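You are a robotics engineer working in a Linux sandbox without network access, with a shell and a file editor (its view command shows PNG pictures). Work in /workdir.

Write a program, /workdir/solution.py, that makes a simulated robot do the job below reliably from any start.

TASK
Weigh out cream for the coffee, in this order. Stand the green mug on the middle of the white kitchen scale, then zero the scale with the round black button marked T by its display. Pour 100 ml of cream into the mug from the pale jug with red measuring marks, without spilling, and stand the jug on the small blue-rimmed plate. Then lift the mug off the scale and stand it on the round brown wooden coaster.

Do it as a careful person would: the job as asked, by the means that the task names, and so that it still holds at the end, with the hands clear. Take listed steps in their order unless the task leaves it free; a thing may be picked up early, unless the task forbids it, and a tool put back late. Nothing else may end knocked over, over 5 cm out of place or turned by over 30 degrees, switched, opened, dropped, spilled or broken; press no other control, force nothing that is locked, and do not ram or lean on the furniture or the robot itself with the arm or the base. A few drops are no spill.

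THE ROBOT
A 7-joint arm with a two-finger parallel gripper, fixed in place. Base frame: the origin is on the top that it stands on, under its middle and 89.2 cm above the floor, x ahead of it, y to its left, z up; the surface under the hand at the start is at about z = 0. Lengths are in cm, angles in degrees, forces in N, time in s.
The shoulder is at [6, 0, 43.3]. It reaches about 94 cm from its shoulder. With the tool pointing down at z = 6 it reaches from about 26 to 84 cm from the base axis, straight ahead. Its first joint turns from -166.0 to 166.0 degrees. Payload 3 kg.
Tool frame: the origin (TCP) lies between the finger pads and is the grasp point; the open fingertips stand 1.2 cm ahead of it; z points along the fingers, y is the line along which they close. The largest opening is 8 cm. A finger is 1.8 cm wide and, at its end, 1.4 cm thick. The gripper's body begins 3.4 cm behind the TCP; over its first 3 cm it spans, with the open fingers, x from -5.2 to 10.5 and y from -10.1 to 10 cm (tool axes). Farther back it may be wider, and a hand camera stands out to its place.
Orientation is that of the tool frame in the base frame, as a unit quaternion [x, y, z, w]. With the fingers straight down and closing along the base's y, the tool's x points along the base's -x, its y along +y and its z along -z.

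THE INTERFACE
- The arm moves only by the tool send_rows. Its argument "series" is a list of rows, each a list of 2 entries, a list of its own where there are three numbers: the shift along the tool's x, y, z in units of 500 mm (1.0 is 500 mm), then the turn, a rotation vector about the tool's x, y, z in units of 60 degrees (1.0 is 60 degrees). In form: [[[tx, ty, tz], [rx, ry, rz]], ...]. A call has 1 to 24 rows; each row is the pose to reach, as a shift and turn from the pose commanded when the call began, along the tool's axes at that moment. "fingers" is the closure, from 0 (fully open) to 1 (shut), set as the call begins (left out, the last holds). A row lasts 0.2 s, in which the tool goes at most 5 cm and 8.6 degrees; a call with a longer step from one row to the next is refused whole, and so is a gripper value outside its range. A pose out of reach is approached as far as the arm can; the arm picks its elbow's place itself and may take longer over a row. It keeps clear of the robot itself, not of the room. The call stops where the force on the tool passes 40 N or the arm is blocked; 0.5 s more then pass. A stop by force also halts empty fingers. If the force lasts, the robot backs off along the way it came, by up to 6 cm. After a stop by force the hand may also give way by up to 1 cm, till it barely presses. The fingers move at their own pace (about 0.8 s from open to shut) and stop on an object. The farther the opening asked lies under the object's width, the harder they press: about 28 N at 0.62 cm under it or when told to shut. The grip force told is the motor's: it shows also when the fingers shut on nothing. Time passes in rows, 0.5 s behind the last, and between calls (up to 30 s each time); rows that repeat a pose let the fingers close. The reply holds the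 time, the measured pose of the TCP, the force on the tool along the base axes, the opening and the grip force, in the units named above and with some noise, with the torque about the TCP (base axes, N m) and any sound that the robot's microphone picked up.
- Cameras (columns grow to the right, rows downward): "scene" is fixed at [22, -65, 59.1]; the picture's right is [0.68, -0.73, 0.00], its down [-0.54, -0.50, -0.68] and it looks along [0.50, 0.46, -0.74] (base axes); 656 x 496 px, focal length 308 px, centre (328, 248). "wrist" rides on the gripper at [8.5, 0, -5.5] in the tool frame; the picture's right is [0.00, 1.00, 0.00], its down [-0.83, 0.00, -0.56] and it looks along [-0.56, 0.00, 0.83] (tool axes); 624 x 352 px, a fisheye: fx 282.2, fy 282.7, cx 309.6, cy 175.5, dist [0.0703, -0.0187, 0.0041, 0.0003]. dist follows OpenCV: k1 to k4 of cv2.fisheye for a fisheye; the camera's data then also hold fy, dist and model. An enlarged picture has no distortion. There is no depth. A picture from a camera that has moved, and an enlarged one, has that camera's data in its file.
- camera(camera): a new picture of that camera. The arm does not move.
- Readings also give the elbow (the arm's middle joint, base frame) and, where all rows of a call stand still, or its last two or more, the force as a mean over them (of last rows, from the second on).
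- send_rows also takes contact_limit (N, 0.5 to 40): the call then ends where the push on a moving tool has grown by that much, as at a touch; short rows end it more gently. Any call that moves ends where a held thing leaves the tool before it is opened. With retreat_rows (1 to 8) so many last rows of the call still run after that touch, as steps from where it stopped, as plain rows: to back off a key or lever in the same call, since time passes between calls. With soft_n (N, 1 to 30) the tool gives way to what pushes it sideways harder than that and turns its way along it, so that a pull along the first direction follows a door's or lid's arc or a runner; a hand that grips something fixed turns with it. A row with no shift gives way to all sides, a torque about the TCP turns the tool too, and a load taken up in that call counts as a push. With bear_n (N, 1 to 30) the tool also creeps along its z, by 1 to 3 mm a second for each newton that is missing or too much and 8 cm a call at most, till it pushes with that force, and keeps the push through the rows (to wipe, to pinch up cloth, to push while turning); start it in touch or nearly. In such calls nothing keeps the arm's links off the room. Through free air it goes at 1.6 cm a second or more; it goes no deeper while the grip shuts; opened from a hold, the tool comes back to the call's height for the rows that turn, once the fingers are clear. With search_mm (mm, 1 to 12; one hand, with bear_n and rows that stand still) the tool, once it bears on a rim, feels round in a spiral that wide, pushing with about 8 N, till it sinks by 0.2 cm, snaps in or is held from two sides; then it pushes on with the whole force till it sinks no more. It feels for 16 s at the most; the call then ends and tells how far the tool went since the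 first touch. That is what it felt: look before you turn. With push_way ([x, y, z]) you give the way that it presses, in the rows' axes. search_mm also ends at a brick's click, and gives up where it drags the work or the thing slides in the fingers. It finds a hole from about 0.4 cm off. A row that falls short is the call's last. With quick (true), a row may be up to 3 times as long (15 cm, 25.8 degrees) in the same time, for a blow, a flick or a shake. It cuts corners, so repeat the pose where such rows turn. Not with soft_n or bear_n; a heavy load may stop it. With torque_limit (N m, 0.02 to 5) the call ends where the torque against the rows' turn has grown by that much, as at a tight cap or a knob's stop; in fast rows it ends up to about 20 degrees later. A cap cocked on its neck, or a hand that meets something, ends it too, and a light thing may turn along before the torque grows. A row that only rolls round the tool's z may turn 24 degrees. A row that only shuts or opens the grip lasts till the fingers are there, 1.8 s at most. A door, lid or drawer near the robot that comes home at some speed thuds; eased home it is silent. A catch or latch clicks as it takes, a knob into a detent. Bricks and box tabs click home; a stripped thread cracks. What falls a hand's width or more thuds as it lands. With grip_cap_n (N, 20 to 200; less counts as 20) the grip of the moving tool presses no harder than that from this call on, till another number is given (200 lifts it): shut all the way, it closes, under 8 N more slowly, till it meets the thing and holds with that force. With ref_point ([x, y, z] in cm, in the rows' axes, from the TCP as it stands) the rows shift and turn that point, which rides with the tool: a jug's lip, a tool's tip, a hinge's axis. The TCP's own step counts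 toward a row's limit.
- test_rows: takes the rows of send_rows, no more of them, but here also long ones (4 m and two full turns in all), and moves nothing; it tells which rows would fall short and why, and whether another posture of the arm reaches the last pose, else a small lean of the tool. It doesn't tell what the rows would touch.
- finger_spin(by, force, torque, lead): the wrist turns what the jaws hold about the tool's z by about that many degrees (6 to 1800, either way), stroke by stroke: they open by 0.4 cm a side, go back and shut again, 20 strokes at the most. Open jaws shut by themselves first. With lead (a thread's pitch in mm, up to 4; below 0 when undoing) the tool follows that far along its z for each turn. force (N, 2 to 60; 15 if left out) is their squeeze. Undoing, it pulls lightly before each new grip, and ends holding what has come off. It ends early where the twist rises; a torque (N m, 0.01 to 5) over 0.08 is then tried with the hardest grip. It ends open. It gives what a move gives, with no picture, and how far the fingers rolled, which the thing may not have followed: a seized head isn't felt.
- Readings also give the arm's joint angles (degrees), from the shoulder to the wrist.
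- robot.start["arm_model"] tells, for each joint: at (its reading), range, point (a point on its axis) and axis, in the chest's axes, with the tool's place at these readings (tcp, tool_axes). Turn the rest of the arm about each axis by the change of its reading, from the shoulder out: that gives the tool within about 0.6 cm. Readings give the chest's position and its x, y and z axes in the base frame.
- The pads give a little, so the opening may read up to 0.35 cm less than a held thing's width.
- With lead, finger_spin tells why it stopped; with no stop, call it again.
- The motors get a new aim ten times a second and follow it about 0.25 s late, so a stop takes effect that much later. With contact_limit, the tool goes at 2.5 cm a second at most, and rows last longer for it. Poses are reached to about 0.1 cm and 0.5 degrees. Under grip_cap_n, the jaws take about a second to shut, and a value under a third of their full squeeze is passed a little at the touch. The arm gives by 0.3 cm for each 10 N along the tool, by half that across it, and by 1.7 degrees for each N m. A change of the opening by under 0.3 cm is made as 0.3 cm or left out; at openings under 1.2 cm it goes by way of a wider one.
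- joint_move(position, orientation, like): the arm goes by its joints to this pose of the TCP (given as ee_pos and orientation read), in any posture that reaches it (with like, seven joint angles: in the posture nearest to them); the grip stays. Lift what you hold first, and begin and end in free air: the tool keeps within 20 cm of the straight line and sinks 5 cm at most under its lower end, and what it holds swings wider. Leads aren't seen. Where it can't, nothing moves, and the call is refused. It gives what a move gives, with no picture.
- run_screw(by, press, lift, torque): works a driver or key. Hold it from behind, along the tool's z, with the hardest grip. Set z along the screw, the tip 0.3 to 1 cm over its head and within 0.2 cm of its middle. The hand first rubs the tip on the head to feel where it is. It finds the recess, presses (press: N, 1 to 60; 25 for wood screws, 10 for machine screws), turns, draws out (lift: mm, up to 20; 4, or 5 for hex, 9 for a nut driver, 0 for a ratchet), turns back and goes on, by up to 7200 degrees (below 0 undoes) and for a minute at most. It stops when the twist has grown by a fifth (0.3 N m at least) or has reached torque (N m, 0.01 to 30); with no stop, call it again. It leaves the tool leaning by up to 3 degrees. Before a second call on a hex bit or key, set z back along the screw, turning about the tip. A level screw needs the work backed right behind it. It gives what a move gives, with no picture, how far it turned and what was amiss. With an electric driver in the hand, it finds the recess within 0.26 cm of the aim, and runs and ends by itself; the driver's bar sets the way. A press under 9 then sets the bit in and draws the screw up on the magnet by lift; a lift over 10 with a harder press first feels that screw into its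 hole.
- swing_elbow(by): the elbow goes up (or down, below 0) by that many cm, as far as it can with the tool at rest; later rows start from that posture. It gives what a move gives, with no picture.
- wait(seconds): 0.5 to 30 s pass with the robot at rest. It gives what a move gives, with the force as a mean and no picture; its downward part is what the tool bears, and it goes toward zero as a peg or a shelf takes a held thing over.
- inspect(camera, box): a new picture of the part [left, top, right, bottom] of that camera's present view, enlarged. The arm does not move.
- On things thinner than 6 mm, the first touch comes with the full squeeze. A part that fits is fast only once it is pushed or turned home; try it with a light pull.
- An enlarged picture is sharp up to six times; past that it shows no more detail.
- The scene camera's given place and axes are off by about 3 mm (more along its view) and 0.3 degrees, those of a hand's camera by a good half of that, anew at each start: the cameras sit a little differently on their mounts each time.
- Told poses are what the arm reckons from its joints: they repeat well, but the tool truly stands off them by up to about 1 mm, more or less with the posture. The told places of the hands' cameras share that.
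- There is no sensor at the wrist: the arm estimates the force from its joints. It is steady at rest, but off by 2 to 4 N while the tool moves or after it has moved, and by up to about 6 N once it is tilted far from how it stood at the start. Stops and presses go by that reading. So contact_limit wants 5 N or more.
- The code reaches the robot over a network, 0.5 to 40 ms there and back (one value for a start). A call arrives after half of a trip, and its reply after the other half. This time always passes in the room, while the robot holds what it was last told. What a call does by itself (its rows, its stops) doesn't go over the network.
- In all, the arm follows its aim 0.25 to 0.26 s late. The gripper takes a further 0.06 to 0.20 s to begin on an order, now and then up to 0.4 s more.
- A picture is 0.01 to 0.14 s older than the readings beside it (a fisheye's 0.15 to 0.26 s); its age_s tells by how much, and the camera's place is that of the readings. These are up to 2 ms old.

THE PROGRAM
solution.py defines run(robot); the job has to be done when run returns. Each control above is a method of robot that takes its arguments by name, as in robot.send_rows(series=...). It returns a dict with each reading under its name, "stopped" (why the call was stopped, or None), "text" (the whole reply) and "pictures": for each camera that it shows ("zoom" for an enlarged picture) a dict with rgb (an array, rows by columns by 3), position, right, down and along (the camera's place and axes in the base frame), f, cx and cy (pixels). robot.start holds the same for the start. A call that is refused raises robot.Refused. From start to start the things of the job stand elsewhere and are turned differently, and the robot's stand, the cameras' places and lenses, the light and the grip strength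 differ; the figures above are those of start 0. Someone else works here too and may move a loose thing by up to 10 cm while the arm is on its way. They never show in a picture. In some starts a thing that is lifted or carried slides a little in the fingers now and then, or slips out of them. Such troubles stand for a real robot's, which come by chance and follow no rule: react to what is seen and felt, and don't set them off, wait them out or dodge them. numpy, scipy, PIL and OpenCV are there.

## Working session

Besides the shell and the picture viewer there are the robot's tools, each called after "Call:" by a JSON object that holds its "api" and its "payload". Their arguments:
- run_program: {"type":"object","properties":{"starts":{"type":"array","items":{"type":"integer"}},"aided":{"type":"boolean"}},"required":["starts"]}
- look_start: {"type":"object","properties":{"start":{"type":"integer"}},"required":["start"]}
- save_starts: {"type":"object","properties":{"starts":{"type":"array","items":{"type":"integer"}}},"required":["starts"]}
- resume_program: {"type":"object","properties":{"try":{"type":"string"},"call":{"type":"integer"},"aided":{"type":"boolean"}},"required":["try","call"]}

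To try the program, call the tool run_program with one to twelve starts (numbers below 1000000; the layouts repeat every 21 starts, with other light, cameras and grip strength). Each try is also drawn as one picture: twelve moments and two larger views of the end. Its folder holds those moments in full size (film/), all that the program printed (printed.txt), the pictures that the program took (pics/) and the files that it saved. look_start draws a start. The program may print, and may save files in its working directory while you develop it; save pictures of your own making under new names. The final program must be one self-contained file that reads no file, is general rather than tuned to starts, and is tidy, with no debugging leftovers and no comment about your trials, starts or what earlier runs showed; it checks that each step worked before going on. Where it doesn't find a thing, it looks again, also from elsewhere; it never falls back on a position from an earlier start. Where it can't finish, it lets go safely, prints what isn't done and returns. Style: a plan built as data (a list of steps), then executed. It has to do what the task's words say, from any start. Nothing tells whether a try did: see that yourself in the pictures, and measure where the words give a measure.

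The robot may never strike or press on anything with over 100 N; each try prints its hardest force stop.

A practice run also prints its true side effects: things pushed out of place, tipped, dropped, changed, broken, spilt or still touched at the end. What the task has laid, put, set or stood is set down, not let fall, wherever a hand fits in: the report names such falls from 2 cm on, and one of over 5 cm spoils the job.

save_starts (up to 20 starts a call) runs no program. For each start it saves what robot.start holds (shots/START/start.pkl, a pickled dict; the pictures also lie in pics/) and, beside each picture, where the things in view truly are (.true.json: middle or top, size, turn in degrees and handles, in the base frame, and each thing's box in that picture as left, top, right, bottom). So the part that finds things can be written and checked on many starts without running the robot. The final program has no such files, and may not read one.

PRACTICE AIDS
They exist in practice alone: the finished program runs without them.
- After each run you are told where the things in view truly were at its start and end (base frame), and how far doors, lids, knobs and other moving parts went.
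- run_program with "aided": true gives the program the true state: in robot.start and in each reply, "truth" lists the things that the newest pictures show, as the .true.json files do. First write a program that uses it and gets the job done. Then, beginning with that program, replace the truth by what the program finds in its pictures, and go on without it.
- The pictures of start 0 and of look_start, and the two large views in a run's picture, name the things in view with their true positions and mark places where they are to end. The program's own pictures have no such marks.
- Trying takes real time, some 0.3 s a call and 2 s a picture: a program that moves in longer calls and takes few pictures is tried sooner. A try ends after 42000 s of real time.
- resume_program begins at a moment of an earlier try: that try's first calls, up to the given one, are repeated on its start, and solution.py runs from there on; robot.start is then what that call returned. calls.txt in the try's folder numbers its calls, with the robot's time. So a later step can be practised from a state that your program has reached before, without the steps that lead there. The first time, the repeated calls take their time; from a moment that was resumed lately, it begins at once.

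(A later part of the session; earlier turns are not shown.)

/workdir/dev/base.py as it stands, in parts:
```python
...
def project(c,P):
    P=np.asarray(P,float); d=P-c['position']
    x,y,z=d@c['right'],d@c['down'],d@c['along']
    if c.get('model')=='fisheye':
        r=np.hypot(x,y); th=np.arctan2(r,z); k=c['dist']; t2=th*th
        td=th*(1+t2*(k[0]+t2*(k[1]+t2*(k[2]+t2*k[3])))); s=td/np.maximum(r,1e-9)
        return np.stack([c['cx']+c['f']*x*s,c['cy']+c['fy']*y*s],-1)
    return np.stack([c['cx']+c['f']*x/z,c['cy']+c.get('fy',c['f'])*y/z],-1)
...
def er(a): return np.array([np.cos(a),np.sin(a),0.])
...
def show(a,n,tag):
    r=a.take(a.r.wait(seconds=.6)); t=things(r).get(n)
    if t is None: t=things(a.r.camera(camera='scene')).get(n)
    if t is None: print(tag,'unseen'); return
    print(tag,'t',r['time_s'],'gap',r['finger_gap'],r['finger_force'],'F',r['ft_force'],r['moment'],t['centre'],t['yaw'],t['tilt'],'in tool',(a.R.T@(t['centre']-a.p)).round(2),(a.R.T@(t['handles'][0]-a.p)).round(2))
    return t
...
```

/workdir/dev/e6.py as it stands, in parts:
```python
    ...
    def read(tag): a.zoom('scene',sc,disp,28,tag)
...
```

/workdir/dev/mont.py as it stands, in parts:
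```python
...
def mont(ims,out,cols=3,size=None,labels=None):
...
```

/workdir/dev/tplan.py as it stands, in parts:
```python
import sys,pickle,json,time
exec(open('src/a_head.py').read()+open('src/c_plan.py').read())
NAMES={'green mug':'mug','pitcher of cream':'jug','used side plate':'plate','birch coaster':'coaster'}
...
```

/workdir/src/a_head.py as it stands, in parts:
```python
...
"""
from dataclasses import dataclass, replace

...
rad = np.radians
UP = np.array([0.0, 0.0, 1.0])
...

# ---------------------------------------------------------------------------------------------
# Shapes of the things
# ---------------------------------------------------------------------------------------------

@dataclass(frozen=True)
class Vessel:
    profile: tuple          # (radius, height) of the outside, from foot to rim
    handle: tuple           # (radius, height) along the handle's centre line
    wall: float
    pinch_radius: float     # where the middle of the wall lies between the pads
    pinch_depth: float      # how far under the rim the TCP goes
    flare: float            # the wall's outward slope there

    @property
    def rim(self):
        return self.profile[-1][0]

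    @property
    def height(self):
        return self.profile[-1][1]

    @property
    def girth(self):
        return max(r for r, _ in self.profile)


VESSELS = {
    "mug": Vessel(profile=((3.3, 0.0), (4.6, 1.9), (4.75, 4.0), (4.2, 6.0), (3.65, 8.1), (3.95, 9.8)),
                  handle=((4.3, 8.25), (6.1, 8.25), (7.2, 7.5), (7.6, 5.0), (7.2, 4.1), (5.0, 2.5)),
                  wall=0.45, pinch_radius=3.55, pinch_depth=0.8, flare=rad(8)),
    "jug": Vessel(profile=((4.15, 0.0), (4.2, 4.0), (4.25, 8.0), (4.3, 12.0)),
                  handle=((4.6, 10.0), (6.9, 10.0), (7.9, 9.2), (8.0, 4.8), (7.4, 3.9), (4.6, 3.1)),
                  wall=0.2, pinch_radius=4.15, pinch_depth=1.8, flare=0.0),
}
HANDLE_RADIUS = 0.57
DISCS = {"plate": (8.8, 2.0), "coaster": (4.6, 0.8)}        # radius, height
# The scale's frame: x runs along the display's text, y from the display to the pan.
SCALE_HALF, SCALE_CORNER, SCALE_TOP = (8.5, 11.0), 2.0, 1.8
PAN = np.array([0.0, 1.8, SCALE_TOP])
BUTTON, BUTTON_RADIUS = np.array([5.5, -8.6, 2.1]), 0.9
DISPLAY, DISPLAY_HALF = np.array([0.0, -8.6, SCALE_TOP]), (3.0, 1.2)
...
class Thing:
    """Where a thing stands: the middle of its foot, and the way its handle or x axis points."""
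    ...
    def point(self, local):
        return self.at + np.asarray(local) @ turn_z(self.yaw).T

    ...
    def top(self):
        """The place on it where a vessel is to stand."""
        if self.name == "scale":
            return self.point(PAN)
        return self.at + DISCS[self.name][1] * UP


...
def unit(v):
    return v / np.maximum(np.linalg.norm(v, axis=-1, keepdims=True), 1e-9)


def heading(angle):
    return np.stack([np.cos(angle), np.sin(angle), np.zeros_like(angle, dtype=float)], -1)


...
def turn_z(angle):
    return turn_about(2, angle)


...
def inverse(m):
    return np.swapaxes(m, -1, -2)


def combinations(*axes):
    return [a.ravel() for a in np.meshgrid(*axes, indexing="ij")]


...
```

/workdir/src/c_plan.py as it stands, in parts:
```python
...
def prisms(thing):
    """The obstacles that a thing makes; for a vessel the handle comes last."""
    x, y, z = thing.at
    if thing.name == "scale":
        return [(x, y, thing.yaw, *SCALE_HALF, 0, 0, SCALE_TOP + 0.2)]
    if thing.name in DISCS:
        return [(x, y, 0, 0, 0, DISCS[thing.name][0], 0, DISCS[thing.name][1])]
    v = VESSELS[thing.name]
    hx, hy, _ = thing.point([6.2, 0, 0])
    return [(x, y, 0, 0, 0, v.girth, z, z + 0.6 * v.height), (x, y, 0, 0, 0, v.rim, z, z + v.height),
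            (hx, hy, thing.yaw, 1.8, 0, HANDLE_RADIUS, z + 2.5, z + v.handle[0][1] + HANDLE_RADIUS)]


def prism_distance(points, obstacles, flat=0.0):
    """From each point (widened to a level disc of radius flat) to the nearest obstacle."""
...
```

View /workdir/start0/pics/000_scene.png

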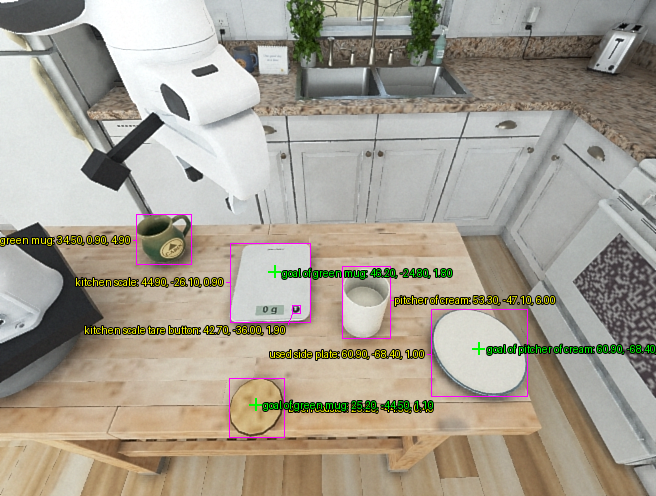

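```bash
cd /workdir; cat > /tmp/m.py <<'E'
import sys,pickle,cv2
sys.path.insert(0,'dev'); from mont import mont
ids=list(map(int,sys.argv[2:]))
ims=[pickle.load(open(f'shots/{s}/start.pkl','rb'))['pictures'][sys.argv[1]]['rgb'][...,::-1] for s in ids]
mont(ims,'dev/m.png',3,(440,332),ids)
E
python3 /tmp/m.py scene 1 2 4 5 6 7 8 9 10; python3 - <<'E'
import pickle,json
st=pickle.load(open('/workdir/shots/1/start.pkl','rb'))
print({k:(v if k not in('pictures','arm_model','text') else '...') for k,v in st.items()})
for c,p in st['pictures'].items(): print(c,{k:(v if k!='rgb' else v.shape) for k,v in p.items()})
for t in json.load(open('/workdir/shots/1/pics/000_scene.true.json'))['things']: print(t)
E
```

```text
{'stopped': None, 'text': '...', 'time_s': 0.0, 'ee_pos': [41.14, -25.77, 40.79], 'orientation': [0.0, 1.0, 0.0, 0.0], 'ft_force': [0.0, 0.0, 0.0], 'moment': [0.0, 0.0, 0.0], 'finger_gap': 8.0, 'finger_force': 0.1, 'joint angles': [0.0, -21.6, -34.7, 141.1, -14.3, 57.8, -25.0], 'elbow': [0.7, -4.69, 75.21], 'chest position': [-0.01, -0.0, 43.29], 'chest axes': [[1.0, 0.0, 0.0], [0.0, 1.0, 0.0], [0.0, 0.0, 1.0]], 'pictures': '...', 'arm_model': '...'}
scene {'position': array([ 22. , -65. ,  75.1]), 'right': array([ 0.8051, -0.5931,  0.    ]), 'down': array([-0.4703, -0.6384, -0.6093]), 'along': array([ 0.3614,  0.4906, -0.7929]), 'f': 325.5, 'cx': 328.0, 'cy': 248.0, 'age_s': 0.048, 'rgb': (496, 656, 3)}
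wrist {'position': array([ 32.63, -25.75,  46.28]), 'right': array([8.e-04, 1.e+00, 8.e-04]), 'down': array([ 0.8265, -0.0011,  0.563 ]), 'along': array([ 5.630e-01,  2.000e-04, -8.265e-01]), 'f': 282.2, 'cx': 309.6, 'cy': 175.5, 'fy': 282.7, 'dist': array([ 0.0703, -0.0187,  0.0041,  0.0003]), 'model': 'fisheye', 'age_s': 0.232, 'rgb': (352, 624, 3)}
{'name': 'green mug', 'centre': [30.5, 9.3, 4.9], 'size': [13.1, 9.1, 9.9], 'yaw': -96.0, 'tilt': 0, 'foot_top_z': [0.0, 9.9], 'handles': [[29.9, 3.6, 6.0]], 'box': [179, 191, 217, 232]}
{'name': 'kitchen scale pan', 'top': [42.4, -13.9, 1.8], 'size': [14.6, 14.0], 'yaw': -45.0}
{'name': 'kitchen scale tare button', 'centre': [38.9, -25.2, 1.9], 'handles': [[38.9, -25.2, 2.1]], 'moves': 'slides', 'axis': [0.0, 0.0, -1.0], 'now': -0.0, 'shut_open': [0.0, 0.2], 'box': [285, 287, 292, 293]}
{'name': 'pitcher of cream', 'centre': [50.8, -29.9, 6.0], 'size': [13.2, 8.4, 12.0], 'yaw': -97.0, 'tilt': 0, 'foot_top_z': [0.0, 12.0], 'handles': [[50.1, -35.7, 6.0]], 'box': [315, 236, 352, 293]}
{'name': 'used side plate', 'centre': [55.4, -56.9, 1.0], 'size': [17.6, 17.6, 2.0], 'yaw': 88.0, 'tilt': 0, 'foot_top_z': [0.0, 2.0], 'box': [386, 316, 464, 392]}
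{'name': 'birch coaster', 'centre': [15.1, -22.8, 0.4], 'size': [9.2, 9.2, 0.8], 'yaw': 22.0, 'tilt': 0, 'foot_top_z': [0.0, 0.8], 'box': [178, 320, 219, 358]}
{'name': 'kitchen scale', 'centre': [41.1, -15.2, 0.9], 'size': [17.0, 22.0, 1.8], 'yaw': -45.0, 'tilt': 0, 'foot_top_z': [0.0, 1.8], 'box': [236, 228, 313, 300]}
```

View /workdir/dev/m.png

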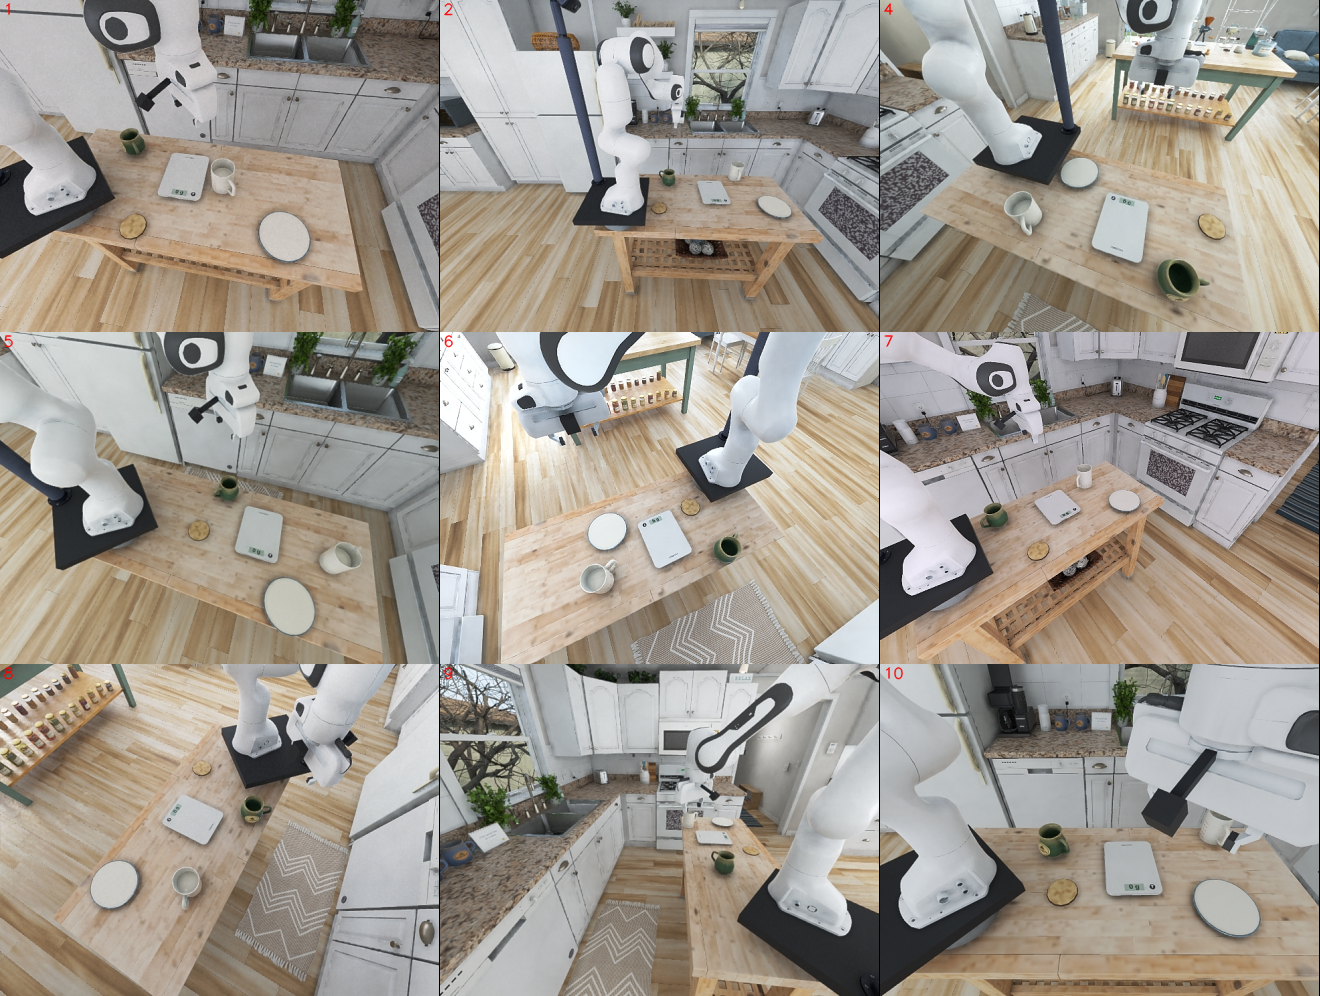

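```bash
cd /workdir; cat dev/e6.py; ls runs/009_start0 runs/009_start0/pics | head -80; python3 - <<'E'
import pickle
L=pickle.load(open('/workdir/runs/009_start0/log.pkl','rb'))
print([(t,z['rgb'].shape[:2]) for t,z,tr in L])
for t in L[-3][2]: print(t)
E
```

```text
def run(robot):
    a=A(robot); T=things(robot.start); n='green mug'; sc=robot.start['pictures']['scene']
    pan=np.array(T['kitchen scale pan']['top']); sy=np.radians(T['kitchen scale pan']['yaw']); btn=np.array(T['kitchen scale tare button']['handles'][0])
    disp=btn-5.5*er(sy)
    def read(tag): a.zoom('scene',sc,disp,28,tag)
    c,y=axis_of(T[n]); e=er(y+np.radians(-90)); p=c+3.55*e+9.05*UP
    R=rot(np.cross(UP,e),8)@frame(-UP,-er(y)); R=R@rot([0,1,0],25)
    a.hold(.7); a.jp(p+14*UP,R); a.go(p+3*UP,R); a.go(p,R,step=1); show(a,n,'at')
    r=a.hold(1.0); show(a,n,'shut')
    if r['finger_gap']<.3: return
    a.go(p+5*UP,R,step=1); show(a,n,'lifted'); a.cam('wrist','mug held')
    Q=rot(UP,10); p2=pan+Q@(p-c); R2=Q@R
    a.go(p2+5*UP,R2,step=2,deg=4); a.go(p2+.6*UP,R2,step=1); r=a.go(p2-.6*UP,R2,step=.1,contact_limit=5); print(a.p-p2); show(a,n,'down'); read('down')
    a.hold(.7); read('open'); a.go(p2+12*UP,R2); read('free'); t=show(a,n,'free'); mc=axis_of(t)[0]; print(mc,pan)
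    if np.linalg.norm((mc-pan)[:2])>1: return
    away=unit((btn-pan)*[1,1,0]); R=frame(-UP,away)
    a.hold(1.0); a.go(a.p*[1,1,0]+24*UP); a.jp(btn+22*UP,R); a.go(btn+2.2*UP,R)
    r=a.go(btn+.5*UP,R,step=.2,contact_limit=6); a.go(btn+22*UP,R)
    n='pitcher of cream'
    c,y=axis_of(T[n]); e=er(y-np.radians(80)); d=-e
    p=c+4.15*e+10.3*UP; R=frame(-UP,np.cross(UP,e))
    if R[0,0]>0: R=R@rot(UP,180)
    a.hold(.7); a.jp(p+14*UP,R); a.go(p,R,step=2); a.hold(1.0); a.go(p+8*UP,R,step=1); show(a,n,'lifted'); a.cam('wrist','jug held')
    lip=c+4.3*d+12*UP; off=p-lip; Y=rot(UP,-20); d=Y@d; off=Y@off; R1=Y@R; ax=np.cross(UP,d); print('pour dir',d)
    L=mc+(1.8+9.9+4.2)*UP-.3*d
    def pose(th,L): Q=rot(ax,th); return L+Q@off,Q@R1
    a.go(*pose(0,L-6*d+6*UP),step=2)
    for th,dl in [(15,-4*d+3*UP),(30,-2*d+1.5*UP),(42,-.5*d+.8*UP),(50,0*d)]: a.go(*pose(th,L+dl),step=2,deg=4)
    for th in np.arange(52,62.1,1.0):
        r=a.go(*pose(th,L)); read('%d'%th); t=things(r).get(n,{}); print(th,r['time_s'],t.get('tilt'),r['text'].split('chest axes')[1][70:],r['joint angles'])
        if th in (56,58,60,62): a.cam('wrist','pour'); a.zoom('scene',sc,L,50,'pour')
        for k in (1,2,4):
            robot.wait(seconds=k); read('%d+%d'%(th,k))
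    a.go(*pose(35,L+2*UP),deg=4); read('back'); a.go(*pose(0,L-6*d+6*UP),step=2,deg=4); read('up'); show(a,n,'after')
    a.go(p+8*UP,R,step=2); a.go(p,R,step=.5); a.hold(.7); a.go(p+12*UP,R); read('end')
    a.save()
runs/009_start0:
calls.txt
film
film.png
log.pkl
moves.pkl
pics
printed.txt
solution.py

runs/009_start0/pics:
000_scene.json
000_scene.png
000_wrist.json
000_wrist.png
012_wrist.json
012_wrist.png
019_zoom.json
019_zoom.png
021_zoom.json
021_zoom.png
023_zoom.json
023_zoom.png
041_wrist.json
041_wrist.png
049_zoom.json
049_zoom.png
052_zoom.json
052_zoom.png
054_zoom.json
054_zoom.png
057_zoom.json
057_zoom.png
059_zoom.json
059_zoom.png
061_zoom.json
061_zoom.png
063_zoom.json
063_zoom.png
066_zoom.json
066_zoom.png
068_zoom.json
068_zoom.png
070_zoom.json
070_zoom.png
072_zoom.json
072_zoom.png
075_zoom.json
075_zoom.png
077_zoom.json
077_zoom.png
079_zoom.json
079_zoom.png
081_zoom.json
081_zoom.png
084_zoom.json
084_zoom.png
086_zoom.json
086_zoom.png
087_wrist.json
087_wrist.png
088_zoom.json
088_zoom.png
090_zoom.json
090_zoom.png
092_zoom.json
092_zoom.png
095_zoom.json
095_zoom.png
097_zoom.json
097_zoom.png
099_zoom.json
099_zoom.png
101_zoom.json
101_zoom.png
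104_zoom.json
104_zoom.png
106_zoom.json
106_zoom.png
107_wrist.json
[('mug held', (352, 624)), ('down', (496, 656)), ('open', (496, 656)), ('free', (496, 656)), ('jug held', (352, 624)), ('52', (496, 656)), ('52+1', (496, 656)), ('52+2', (496, 656)), ('52+4', (496, 656)), ('53', (496, 656)), ('53+1', (496, 656)), ('53+2', (496, 656)), ('53+4', (496, 656)), ('54', (496, 656)), ('54+1', (496, 656)), ('54+2', (496, 656)), ('54+4', (496, 656)), ('55', (496, 656)), ('55+1', (496, 656)), ('55+2', (496, 656)), ('55+4', (496, 656)), ('56', (496, 656)), ('pour', (352, 624)), ('pour', (496, 656)), ('56+1', (496, 656)), ('56+2', (496, 656)), ('56+4', (496, 656)), ('57', (496, 656)), ('57+1', (496, 656)), ('57+2', (496, 656)), ('57+4', (496, 656)), ('58', (496, 656)), ('pour', (352, 624)), ('pour', (496, 656)), ('58+1', (496, 656)), ('58+2', (496, 656)), ('58+4', (496, 656)), ('59', (496, 656)), ('59+1', (496, 656)), ('59+2', (496, 656)), ('59+4', (496, 656)), ('60', (496, 656)), ('pour', (352, 624)), ('pour', (496, 656)), ('60+1', (496, 656)), ('60+2', (496, 656)), ('60+4', (496, 656)), ('61', (496, 656)), ('61+1', (496, 656)), ('61+2', (496, 656)), ('61+4', (496, 656)), ('62', (496, 656)), ('pour', (352, 624)), ('pour', (496, 656)), ('62+1', (496, 656)), ('62+2', (496, 656)), ('62+4', (496, 656)), ('back', (496, 656)), ('up', (496, 656)), ('end', (496, 656))]
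{'name': 'green mug', 'centre': [47.6, -24.2, 6.7], 'size': [13.1, 9.1, 9.9], 'yaw': 20.0, 'tilt': 0, 'foot_top_z': [1.8, 11.7], 'handles': [[52.9, -22.3, 7.8]]}
{'name': 'kitchen scale pan', 'top': [46.2, -24.8, 1.8], 'size': [14.6, 14.0], 'yaw': -45.0}
{'name': 'kitchen scale tare button', 'centre': [42.7, -36.0, 1.9], 'handles': [[42.7, -36.0, 2.1]], 'moves': 'slides', 'axis': [0.0, 0.0, -1.0], 'now': -0.0, 'shut_open': [0.0, 0.2]}
{'name': 'pitcher of cream', 'centre': [47.7, -32.6, 15.7], 'size': [13.2, 8.4, 12.0], 'yaw': -6.0, 'tilt': 36, 'foot_top_z': [7.9, 23.4], 'handles': [[53.5, -33.2, 16.1]]}
{'name': 'used side plate', 'centre': [60.9, -68.4, 1.0], 'size': [17.6, 17.6, 2.0], 'yaw': -137.0, 'tilt': 0, 'foot_top_z': [0.0, 2.0]}
{'name': 'birch coaster', 'centre': [25.2, -44.5, 0.4], 'size': [9.2, 9.2, 0.8], 'yaw': 52.0, 'tilt': 0, 'foot_top_z': [0.0, 0.8]}
{'name': 'kitchen scale', 'centre': [44.9, -26.1, 0.9], 'size': [17.0, 22.0, 1.8], 'yaw': -45.0, 'tilt': 0, 'foot_top_z': [0.0, 1.8]}
```

```bash
cd /workdir; cat > /tmp/r.py <<'E'
import pickle,sys
sys.path.insert(0,'dev'); exec(open('dev/base.py').read()); from mont import mont
L=pickle.load(open('/workdir/runs/009_start0/log.pkl','rb'))
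C=np.array([44.9,-26.1,1.8]); ex=er(np.radians(-45)); ey=er(np.radians(45))
X,Y=np.meshgrid(np.arange(-4.5,7.5,.06),np.arange(-6.2,-11.4,-.06))
P=C+X[...,None]*ex+Y[...,None]*ey
ims=[];lab=[]
for t,z,tr in L:
    if t=='pour' and z['rgb'].shape[0]>400 or 'held' in t: continue
    u=(project(z,P)-.5).astype(np.float32); ims.append(cv2.remap(z['rgb'],u[...,0],u[...,1],cv2.INTER_LINEAR)[...,::-1]); lab.append(t)
mont(ims,'dev/m.png',6,None,lab)
E
python3 /tmp/r.py
```

```text
(no output)
```

View /workdir/dev/m.png

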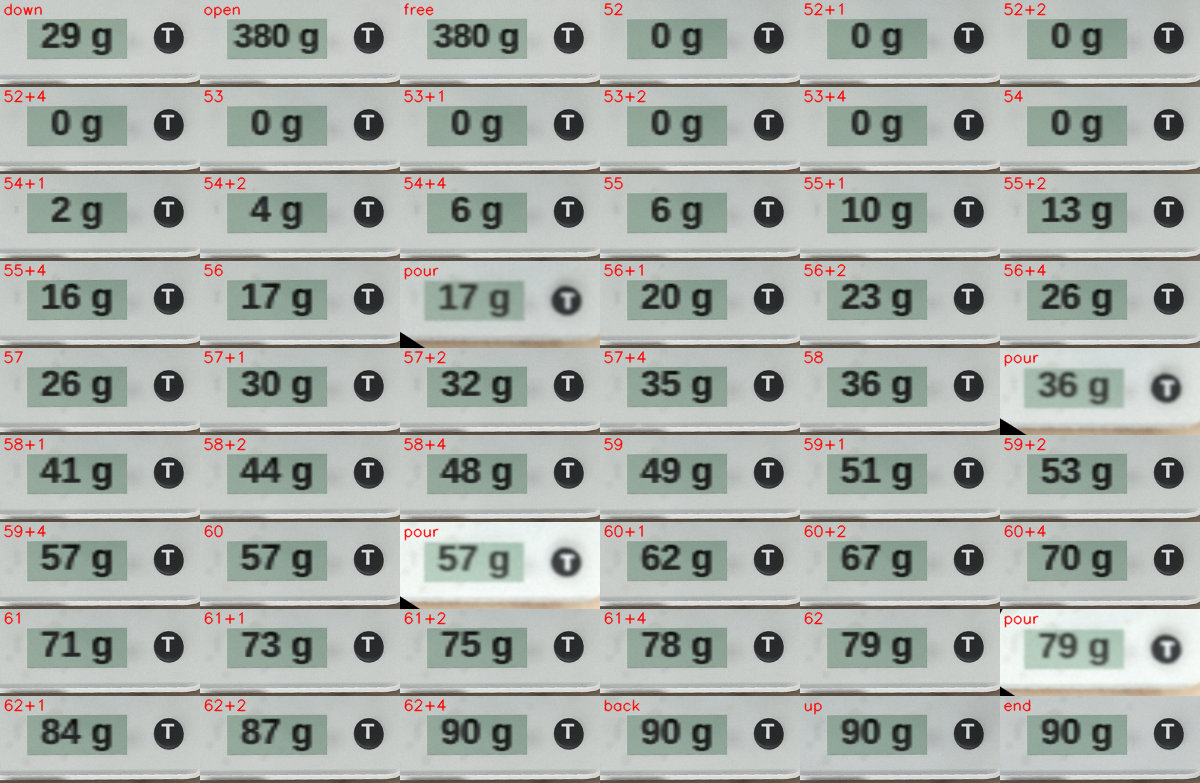

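```bash
cd /workdir; cat > dev/glyphs.py <<'E'
import pickle,sys
sys.path.insert(0,'dev'); exec(open('dev/base.py').read()); from mont import mont
L=pickle.load(open('/workdir/runs/009_start0/log.pkl','rb'))
vals="29 380 380 0 0 0 0 0 0 0 0 0 2 4 6 6 10 13 16 17 20 23 26 26 30 32 35 36 41 44 48 49 51 53 57 57 62 67 70 71 73 75 78 79 84 87 90 90 90 90".split()
C=np.array([44.9,-26.1,1.8]); ex=er(np.radians(-45)); ey=er(np.radians(45)); S=.025
xs=np.arange(-4.5,7.5,S); ys=np.arange(-6.2,-11.4,-S); X,Y=np.meshgrid(xs,ys)
P=C+X[...,None]*ex+Y[...,None]*ey
R=[]
for t,z,tr in L:
    if t=='pour' or 'held' in t: continue
    u=(project(z,P)-.5).astype(np.float32); R.append(cv2.remap(z['rgb'],u[...,0],u[...,1],cv2.INTER_CUBIC).astype(float))
print(len(R),len(vals))
R=np.array(R); M=R.mean(0); red=np.percentile(R[...,0],90,axis=0)
def cross(p,x):
    h=(p.max()+p.min())/2; k=np.flatnonzero(np.diff(p>h)); return x[k]
j=np.argmin(abs(ys+9.6)); print('x',cross(np.clip(M[j-4:j+4,:330,0].mean(0),140,190),xs)); i=np.argmin(abs(xs+2.7)); print('y',cross(np.clip(M[:170,i-3:i+3,0].mean(1),140,190),ys))
b=(M[...,0]<110)&(X>4)&(Y>-10); print('button',X[b].min(),X[b].max(),Y[b].min(),Y[b].max())
for v,r in list(zip(vals,R))[:20]:
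    k=(r[...,1]<100)&(X<3.5)&(Y>-10); c=k.any(0); print(v,xs[np.flatnonzero(np.diff(c))].round(2),Y[k].min().round(2),Y[k].max().round(2))
pickle.dump((xs,ys,R,vals),open('/tmp/gl.pkl','wb'))
E
python3 dev/glyphs.py
```

```text
50 50
x [-2.9    3.075]
y [-7.325 -9.7  ]
button 4.700000000000131 6.475000000000156 -9.375000000000046 -7.500000000000019
29 [-2.   -0.97 -0.87  0.28  1.    2.13] -9.45 -7.55
380 [-2.45  0.8   1.45  2.53] -9.38 -7.6
380 [-2.42  0.8   1.48  2.53] -9.38 -7.6
0 [-1.42 -0.35  0.4   1.55] -9.48 -7.55
0 [-1.42 -0.35  0.4   1.55] -9.48 -7.55
0 [-1.42 -0.35  0.4   1.55] -9.48 -7.55
0 [-1.42 -0.35  0.4   1.55] -9.48 -7.55
0 [-1.42 -0.35  0.4   1.55] -9.48 -7.55
0 [-1.42 -0.35  0.4   1.55] -9.48 -7.55
0 [-1.42 -0.35  0.4   1.55] -9.48 -7.55
0 [-1.42 -0.35  0.4   1.55] -9.48 -7.55
0 [-1.42 -0.35  0.4   1.55] -9.48 -7.55
2 [-1.42 -0.35  0.4   1.55] -9.48 -7.55
4 [-1.5  -0.3   0.38  1.55] -9.48 -7.53
6 [-1.42 -0.32  0.4   1.55] -9.48 -7.55
6 [-1.42 -0.32  0.4   1.55] -9.48 -7.55
10 [-1.97 -0.92 -0.85  0.25  1.    2.15] -9.48 -7.53
13 [-1.97  0.28  1.    2.15] -9.48 -7.53
16 [-1.97 -0.9  -0.85  0.28  1.    2.15] -9.48 -7.53
17 [-1.97 -0.92 -0.85  0.28  1.    2.18] -9.48 -7.5
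```

```bash
cd /workdir; cat >> dev/glyphs.py <<'E'
cx,cy=0.0875,-8.5125
cells={}
for v,r in zip(vals,R):
    if len(v)>2: continue
    g=r[...,1]; bg=np.median(g[(abs(X-cx)>2.4)&(abs(X-cx)<2.8)&(abs(Y-cy)<1)]); ink=np.clip((bg-g)/(bg-40),0,1)
    w=1.2*len(v)+.6+1.32; x=cx-w/2
    for ch in v+' g':
        n={' ':5,'g':11}.get(ch,10)
        if ch!=' ':
            gx,gy=np.meshgrid(x+(np.arange(n*4)+.5)*.03,cy+1.02-(np.arange(68)+.5)*.03)
            c=cv2.remap(ink.astype(np.float32),((gx-xs[0])/S).astype(np.float32),((ys[0]-gy)/S).astype(np.float32),cv2.INTER_LINEAR)
            cells.setdefault(ch,[]).append(c)
        x+=n*.12
G={k:cv2.resize(np.clip((np.mean(v,0)-.55)*3+.5,0,1),None,fx=.25,fy=.25,interpolation=cv2.INTER_AREA) for k,v in cells.items()}
G['-']=np.zeros((17,6)); G['-'][7:10,1:5]=np.array([.5,1,.5])[:,None]
B=np.hstack([G[k] for k in '0123456789g-'])
txt='\n'.join(''.join('.+#'[int(round(v*2))] for v in row) for row in B); print(txt); open('/tmp/font.txt','w').write(txt)
E
python3 dev/glyphs.py | tail -17
```

```text
...++++.......+++......++++......++++........+++...++++++++....++++....++++++++...+++++......++++....................
..######....+####....+######+..+######+.....+###+..#######+...######+.+########+.+######+..+######...................
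.+##++##+..######....###++###.+###++###.....####+..###+......+##++###..+++++###..###++###..###++##+..................
+##+..+##..+++###....##+..+##..++...+##....+####+..##+.......##+...+........##+.+##+..+##.+##+..+##...+###++#+.......
+##+..+##+....###.........+##.......###...+#####+..##++++...+##+...........+##...##+..+##.+##...+##+.+########.......
+##+..+##+....##+........+##+.....+###+...##.+##+..#######+.+######+......+##+...+##+###+.+##+..+##+.###..+###.......
+##+..+##+....###.......+###.....+###+...+#+.+##+..###+####.+#######+.....###.....######...###++###+.###...###.......
+##+..+##+....##+......+###.......+###+.+##..+##+..++...+##++##+..+##+...+##+....###++###..+#######+.##+...###..++++.
+##+..+##+....###.....+##+..........+##+###++####+.......##++##+..+##+...+##....+##+..+##+..+++++##+.##+...###..####.
+##+..+##.....###....+##+......++...+##+##########.+....+##++##+..+##+...##+....+##....##+......+##..###...###..++++.
.###.+##+.....###....###+.....+##+..+##+.+++++##+.+##+..###..###..+##...+##+....+##+..+##+.##+.+##+..###+.+###.......
..######...########++########+.#######+......+##+..#######+..+######+...+##+.....#######+..+######...+########.......
..+###+....+#######++########...+####+........++....+####+....++###+....+##.......+####+....+###+......++++###.......
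...........................................................................................................###.......
.....................................................................................................+##+++##+.......
......................................................................................................######+........
.......................................................................................................++++..........
```

```bash
cd /workdir; python3 - <<'E'
font=open('/tmp/font.txt').read()
src='''# ---------------------------------------------------------------------------------------------
# Seeing: outlines of the known shapes are laid over the pictures and moved until they fit
# ---------------------------------------------------------------------------------------------

# How each thing differs from its surroundings in log brightness, warmth and greenness.
CONTRAST = {"scale": (0, -6, 0), "plate": (0, -6, 0), "jug": (0, -7, 0),
            "mug": (-1.0, 0, 2.0), "coaster": (-2.0, 3.0, 0)}
BALL = 1.08 * unit(np.array([p for p in np.ndindex(3, 3, 3) if p != (1, 1, 1)]) - 1.0)


def ring(radius, height, half=(0.0, 0.0)):
    """A level circle, or a rectangle with corners rounded by radius."""
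    round_ = heading((np.arange(48) + 0.5) * np.pi / 24)
    return radius * round_ + np.sign(round_) * [*half, 0] + height * UP


def body_pieces(name):
    """Point clouds whose convex hulls make up a thing, less its handle."""
    if name == "scale":
        rings = [ring(SCALE_CORNER, z, np.subtract(SCALE_HALF, SCALE_CORNER)) for z in (0.4, SCALE_TOP)]
    else:
        rings = [ring(r, z) for r, z in (VESSELS[name].profile if name in VESSELS else DISCS[name])]
    return [np.vstack(pair) for pair in zip(rings, rings[1:])]


def handle_pieces(name):
    balls = [np.array([r, 0, z]) + HANDLE_RADIUS * BALL for r, z in VESSELS[name].handle] if name in VESSELS else []
    return [np.vstack(pair) for pair in zip(balls, balls[1:])]


def placed_pieces(name, at, axes):
    return [at + piece @ axes.T for piece in body_pieces(name) + handle_pieces(name)]


def fill_hull(canvas, pixels, value):
    hull = cv2.convexHull(np.round(8 * pixels).astype(np.int32))
    cv2.fillConvexPoly(canvas, hull, value, shift=3)


def outline(pieces, eye, count):
    """Points on the outline of the pieces as seen from eye, and the outward normals there."""
    cloud = np.vstack(pieces)
    along = unit(cloud.mean(0) - eye)
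    right = unit(np.cross(along, [0.02, 0.03, 1]))
    axes = np.stack([right, np.cross(along, right), along], 1)

    def flat(points):
        local = (points - eye) @ axes
        return local[:, :2] / np.maximum(local[:, 2:], 0.5)

    zoom = 190 / np.abs(flat(cloud)).max()
    mask = np.zeros((401, 401), np.uint8)
    for piece in pieces:
        fill_hull(mask, 200 + zoom * flat(piece), 1)
    edge = max(cv2.findContours(mask, cv2.RETR_EXTERNAL, cv2.CHAIN_APPROX_NONE)[0], key=len)[:, 0] - 200.0
    pick = np.linspace(0, len(edge), count, endpoint=False).astype(int)
    tangent = unit(np.roll(edge, -7, 0) - np.roll(edge, 7, 0))[pick]
    rays = unit(np.column_stack([edge[pick] / zoom, np.ones(count)]) @ axes.T)
    normals = unit(np.cross(rays, tangent @ axes[:, :2].T))
    # Each point gets the depth of the corner that lies nearest to its ray.
    depths = rays @ (cloud - eye).T
    nearest = np.argmax(depths / np.linalg.norm(cloud - eye, axis=1), 1)
    return eye + rays * depths[np.arange(count), nearest, None], normals


class Picture:
    def __init__(self, data):
        self.rgb = data["rgb"]
        self.eye = np.array(data["position"], float)
        self.axes = np.array([data["right"], data["down"], data["along"]], float).T
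        self.focal = np.array([data["f"], data.get("fy", data["f"])])
        self.centre = np.array([data["cx"], data["cy"]]) - 0.5
        self.fisheye = data["dist"] if data.get("model") == "fisheye" else None
        self.size = np.array(self.rgb.shape[1::-1])
        self.cover = np.full(self.rgb.shape[:2], -1, np.float32)     # height of what is in the way
        self.blurred = {}

    def pixels(self, points):
        local = (points - self.eye) @ self.axes
        if self.fisheye is None:
            return self.centre + self.focal * local[..., :2] / np.maximum(local[..., 2:], 0.1)
        aside = np.maximum(np.hypot(local[..., :1], local[..., 1:2]), 1e-9)
        angle = np.arctan2(aside, local[..., 2:])
        bent = angle * np.polyval([*self.fisheye[::-1], 1], angle * angle)
        return self.centre + self.focal * local[..., :2] * (bent / aside)

    def behind(self, pieces):
        """The same picture, with the parts that these pieces hide marked."""
        other = copy.copy(self)
        other.cover = self.cover.copy()
        for piece in pieces:
            ahead = piece[unit(piece - self.eye) @ self.axes[:, 2] > 0.15]
            if len(ahead) > 2:
                layer = np.full_like(other.cover, -1)
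                fill_hull(layer, self.pixels(ahead), float(piece[:, 2].max()))
                np.maximum(other.cover, layer, out=other.cover)
        return other

    def colours(self, blur):
        """Log brightness, warmth and greenness, blurred by about so many pixels."""
        level = int(np.round(2 * np.log2(np.clip(blur, 0.5, 12))))
        if level not in self.blurred:
            red, green, blue = cv2.split(np.log(self.rgb.astype(np.float32) + 12))
            maps = cv2.merge([(red + green + blue) / 3, red - blue, 2 * green - red - blue])
            self.blurred[level] = cv2.GaussianBlur(maps, (0, 0), 2 ** (level / 2))
        return self.blurred[level]

    def sample(self, image, points):
        """The image's values at a table of points, and which of the points are in view."""
        pixels = self.pixels(points).astype(np.float32)
        cover = cv2.remap(self.cover, pixels, None, cv2.INTER_NEAREST, borderValue=1e3)
        return cv2.remap(image, pixels, None, cv2.INTER_LINEAR), cover < points[..., 2] + 0.5

    def evidence(self, name, points, normals, reach):
        """Per row of outline points: the summed contrast across the outline, and how many show."""
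        pixels_per_cm = self.focal[0] / np.linalg.norm(points[0, 0] - self.eye)
        reach = max(reach, 0.9 / pixels_per_cm)
        colours = self.colours(0.5 * reach * pixels_per_cm)
        inner, inner_seen = self.sample(colours, points - reach * normals)
        outer, outer_seen = self.sample(colours, points + reach * normals)
        seen = inner_seen & outer_seen
        return (seen * np.tanh((inner - outer) @ np.float32(CONTRAST[name]))).sum(1), seen.sum(1)


def match(pictures, thing, shifts, turns, reach, count=48, handle=False):
    """How well the thing fits the pictures (up to about 1) after each of the shifts and turns."""
    total = seen = 0
    pieces = body_pieces(thing.name) + (handle_pieces(thing.name) if handle else [])
    spin = inverse(turn_z(turns))
    for picture in pictures:
        points, normals = outline([thing.point(piece) for piece in pieces], picture.eye, count)
        points = (thing.at + shifts)[:, None] + (points - thing.at) @ spin
        contrast, shown = picture.evidence(thing.name, points, normals @ spin, reach)
        total, seen = total + contrast, seen + shown
    return total / (seen + 0.2 * count)


def candidates(pictures, name, centres, taken):
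    """The best place in each square of 20 cm round the centres, best first."""
    x, y = combinations(*[np.arange(-9.5, 10, 1.25 if name == "scale" else 1.0)] * 2)
    shifts, found = np.stack([x, y, 0 * x], 1), []
    for centre in centres:
        free = shifts[prism_distance(centre + shifts + 0.5 * UP, taken) > FOOTPRINT[name] - 1]
        best = Thing(name, centre, score=-1.0)
        for yaw in rad(np.arange(0, 180, 10) if name == "scale" else [0]) if len(free) else []:
            scores = match(pictures, Thing(name, centre, yaw), free, np.zeros(1), 1.0, 32)
            if scores.max() > best.score:
                best = Thing(name, centre + free[scores.argmax()], yaw, scores.max())
        found.append(best)
    return sorted(found, key=lambda thing: -thing.score)


def refine(pictures, thing):
    """Home in on the best fit by ever finer steps."""
    x, y, turn = combinations(*[np.arange(-2, 3)] * 2, np.arange(-2, 3) if thing.name == "scale" else [0])
    for step in (0.6, 0.3, 0.15, 0.07, 0.03):
        shifts, turns = step * np.stack([x, y, 0 * x], 1), turn * step / 12
        scores = match(pictures, thing, shifts, turns, max(1.2 * step, 0.2), 160)
        best = scores.argmax()
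        thing = Thing(thing.name, thing.at + shifts[best], thing.yaw + turns[best], scores[best])
    return thing


# The display's signs 0 to 9, g and minus, side by side; a character is 0.12 cm.
FONT = """
%s
"""
FONT_STEP, TEXT_WIDTH = 0.12, 5.13         # longer texts are shrunk to this width


@functools.cache
def display_texts():
    """Every reading from -999 to 999 g, and how the display would look for it, sharp and blurred."""
    sheet = np.array([[".+#".index(c) / 2 for c in row] for row in FONT.split()], np.float32)
    signs = dict(zip("0123456789g-", np.split(sheet, [*range(10, 101, 10), 111], 1)))
    signs[" "] = np.zeros((len(sheet), 5), np.float32)
    values, looks = np.arange(-999, 1000), []
    for value in values:
        text = np.hstack([signs[c] for c in f"{value} g"])
        size = min(1, TEXT_WIDTH / FONT_STEP / text.shape[1])
        warp = np.array([[size, 0, 23 - size * (text.shape[1] - 1) / 2], [0, size, 9 - size * 8]])
        look = cv2.warpAffine(text, warp, (47, 19))
        looks.append([cv2.GaussianBlur(look, (0, 0), blur).ravel() for blur in (0.7, 1.4)])
    looks = np.array(looks)
    return values, unit(looks - looks.mean(2, keepdims=True))


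def read_display(picture, scale):
    """The grams that the display shows, or None unless the reading is beyond doubt."""
    step = FONT_STEP / 3
    y, x = np.mgrid[2.8:-2.801:-step, -4.6:4.601:step]
    green, seen = picture.sample(picture.rgb[..., 1].astype(np.float32), scale.point(DISPLAY + np.dstack([x, y, 0 * x])))
    green = cv2.GaussianBlur(green, (0, 0), 1.2) + 1
    ground = cv2.morphologyEx(green, cv2.MORPH_CLOSE, np.ones((19, 19), np.uint8))
    panel = np.pad(np.zeros((61, 151), np.float32), 10, constant_values=1)
    top, left = np.add(cv2.minMaxLoc(cv2.matchTemplate(ground, panel, cv2.TM_CCOEFF_NORMED))[3][::-1], [13, 16])
    ink = 1 - green / ground
    crops = np.array([ink[top + dy:top + dy + 57:3, left + dx:left + dx + 141:3].ravel()
                      for dy in range(-5, 6) for dx in range(-5, 6)])
    values, looks = display_texts()
    likeness = (looks.reshape(-1, crops.shape[1]) @ unit(crops - crops.mean(1, keepdims=True)).T)
    misfit = 1 - likeness.reshape(len(values), -1).max(1)
    best, second = np.argsort(misfit)[:2]
    return int(values[best]), misfit[best], misfit[second]
''' % font
open('src/b_sight.py','w').write(src)
h=open('src/a_head.py').read()
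h=h.replace('from dataclasses import','import copy\nimport functools\nfrom dataclasses import')
h=h.replace('DISCS = {"plate": (8.8, 2.0), "coaster": (4.6, 0.8)}        # radius, height','DISCS = {"plate": ((6.0, 0.0), (8.8, 1.6), (8.8, 2.0)), "coaster": ((4.6, 0.0), (4.6, 0.8))}     # profiles\nFOOTPRINT = {"scale": 8.5, "plate": 8.8, "mug": 4.7, "jug": 4.3, "coaster": 4.6}')
h=h.replace('DISCS[self.name][1] * UP','DISCS[self.name][-1][1] * UP')
open('src/a_head.py','w').write(h)
c=open('src/c_plan.py').read()
c=c.replace('''        return [(x, y, 0, 0, 0, DISCS[thing.name][0], 0, DISCS[thing.name][1])]''','''        radius, height = DISCS[thing.name][-1]
        return [(x, y, 0, 0, 0, radius, 0, height)]''')
open('src/c_plan.py','w').write(c)
E
cat > dev/lib.py <<'E'
import sys,pickle,json,time,os,glob
sys.path.insert(0,'/workdir/dev'); from mont import mont
for _f in sorted(glob.glob('/workdir/src/[abc]_*.py')): exec(compile(open(_f).read(),_f,'exec'))
NAMES={'green mug':'mug','pitcher of cream':'jug','used side plate':'plate','birch coaster':'coaster'}
def truth_things(tr):
    T={}
    for t in tr:
        y=rad(t.get('yaw',0))
        if t['name'] in NAMES:
            n=NAMES[t['name']]; off={'mug':1.75,'jug':2.15}.get(n,0)
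            T[n]=Thing(n,np.array([*t['centre'][:2],t['foot_top_z'][0]])-off*heading(y),y)
        if t['name']=='kitchen scale': T['scale']=Thing('scale',np.array([*t['centre'][:2],0]),y)
    return T
def shot(s):
    st=pickle.load(open(f'/workdir/shots/{s}/start.pkl','rb'))
    tr=json.load(open(f'/workdir/shots/{s}/pics/000_scene.true.json'))['things']+json.load(open(f'/workdir/shots/{s}/pics/000_wrist.true.json'))['things']
    return st,truth_things(tr)
def draw(pic,things,k=1,col=(255,0,255),im=None):
    if im is None: im=cv2.resize(pic.rgb[...,::-1],None,fx=k,fy=k,interpolation=cv2.INTER_CUBIC)
    for t in things:
        P,N=outline(placed_pieces(t.name,t.at,turn_z(t.yaw)),pic.eye,90)
        for u in pic.pixels(P): 
            u=(u+.5)*k-.5
            if abs(u).max()<5000: cv2.circle(im,tuple(np.round(u*8).astype(int).tolist()),5,col,-1,cv2.LINE_AA,3)
    return im
E
cat > /tmp/t.py <<'E'
exec(open('dev/lib.py').read())
L=pickle.load(open('/workdir/runs/009_start0/log.pkl','rb'))
sc=Thing('scale',np.array([44.9,-26.1,0]),rad(-45))
for t,z,tr in L:
    if t=='pour' and z['rgb'].shape[0]>400 or 'held' in t: continue
    t0=time.time(); r=read_display(Picture(z),sc); print(t,r[0],'%.3f %.3f  %.2fs'%(r[1],r[2],time.time()-t0),end=' | ')
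P,N=outline(body_pieces('jug'),np.array([40,0,40.]),8); print(P.round(2),N.round(2))
E
python3 /tmp/t.py
```

```text
down 29 0.019 0.047  0.15s | open 380 0.037 0.048  0.01s | free 380 0.038 0.048  0.01s | 52 0 0.017 0.052  0.01s | 52+1 0 0.018 0.052  0.01s | 52+2 0 0.017 0.052  0.01s | 52+4 0 0.017 0.051  0.01s | 53 0 0.018 0.052  0.01s | 53+1 0 0.018 0.052  0.01s | 53+2 0 0.018 0.052  0.01s | 53+4 0 0.018 0.052  0.01s | 54 0 0.018 0.052  0.01s | 54+1 2 0.017 0.079  0.01s | 54+2 4 0.027 0.131  0.01s | 54+4 6 0.017 0.042  0.01s | 55 6 0.017 0.042  0.01s | 55+1 10 0.018 0.046  0.01s | 55+2 13 0.019 0.057  0.01s | 55+4 16 0.018 0.038  0.01s | 56 17 0.024 0.084  0.01s | pour 17 0.023 0.077  0.01s | 56+1 20 0.018 0.046  0.01s | 56+2 23 0.018 0.057  0.01s | 56+4 26 0.018 0.038  0.01s | 57 26 0.018 0.038  0.01s | 57+1 30 0.024 0.050  0.01s | 57+2 32 0.019 0.059  0.01s | 57+4 35 0.023 0.055  0.01s | 58 36 0.023 0.042  0.01s | pour 36 0.026 0.051  0.01s | 58+1 41 0.029 0.091  0.01s | 58+2 44 0.036 0.115  0.01s | 58+4 48 0.025 0.047  0.01s | 59 49 0.026 0.053  0.01s | 59+1 51 0.025 0.051  0.01s | 59+2 53 0.020 0.050  0.01s | 59+4 57 0.027 0.054  0.01s | 60 57 0.027 0.055  0.01s | pour 57 0.019 0.051  0.01s | 60+1 62 0.022 0.041  0.01s | 60+2 67 0.020 0.041  0.01s | 60+4 70 0.019 0.049  0.01s | 61 71 0.022 0.079  0.01s | 61+1 73 0.019 0.060  0.01s | 61+2 75 0.028 0.055  0.01s | 61+4 78 0.021 0.042  0.01s | 62 79 0.020 0.047  0.01s | pour 79 0.023 0.053  0.01s | 62+1 84 0.026 0.044  0.01s | 62+2 87 0.022 0.040  0.01s | 62+4 90 0.037 0.057  0.01s | back 90 0.038 0.058  0.01s | up 90 0.038 0.057  0.01s | end 90 0.036 0.057  0.01s | [[-4.300e+00 -1.700e-01  1.201e+01]
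 [-2.700e-01 -4.300e+00  1.198e+01]
 [ 1.940e+00 -4.040e+00  7.960e+00]
 [ 3.900e-01 -4.140e+00 -1.100e-01]
 [ 4.130e+00  2.300e-01  1.000e-02]
 [-2.700e-01  4.220e+00  0.000e+00]
 [ 1.330e+00  4.110e+00  8.050e+00]
 [-8.900e-01  4.180e+00  1.207e+01]] [[-0.53 -0.03  0.85]
 [-0.08 -0.96  0.26]
 [ 0.13 -0.99 -0.03]
 [ 0.18 -0.98 -0.07]
 [ 0.74  0.1  -0.66]
 [ 0.13  0.99 -0.03]
 [ 0.13  0.99 -0.03]
 [-0.2   0.88  0.43]]
```

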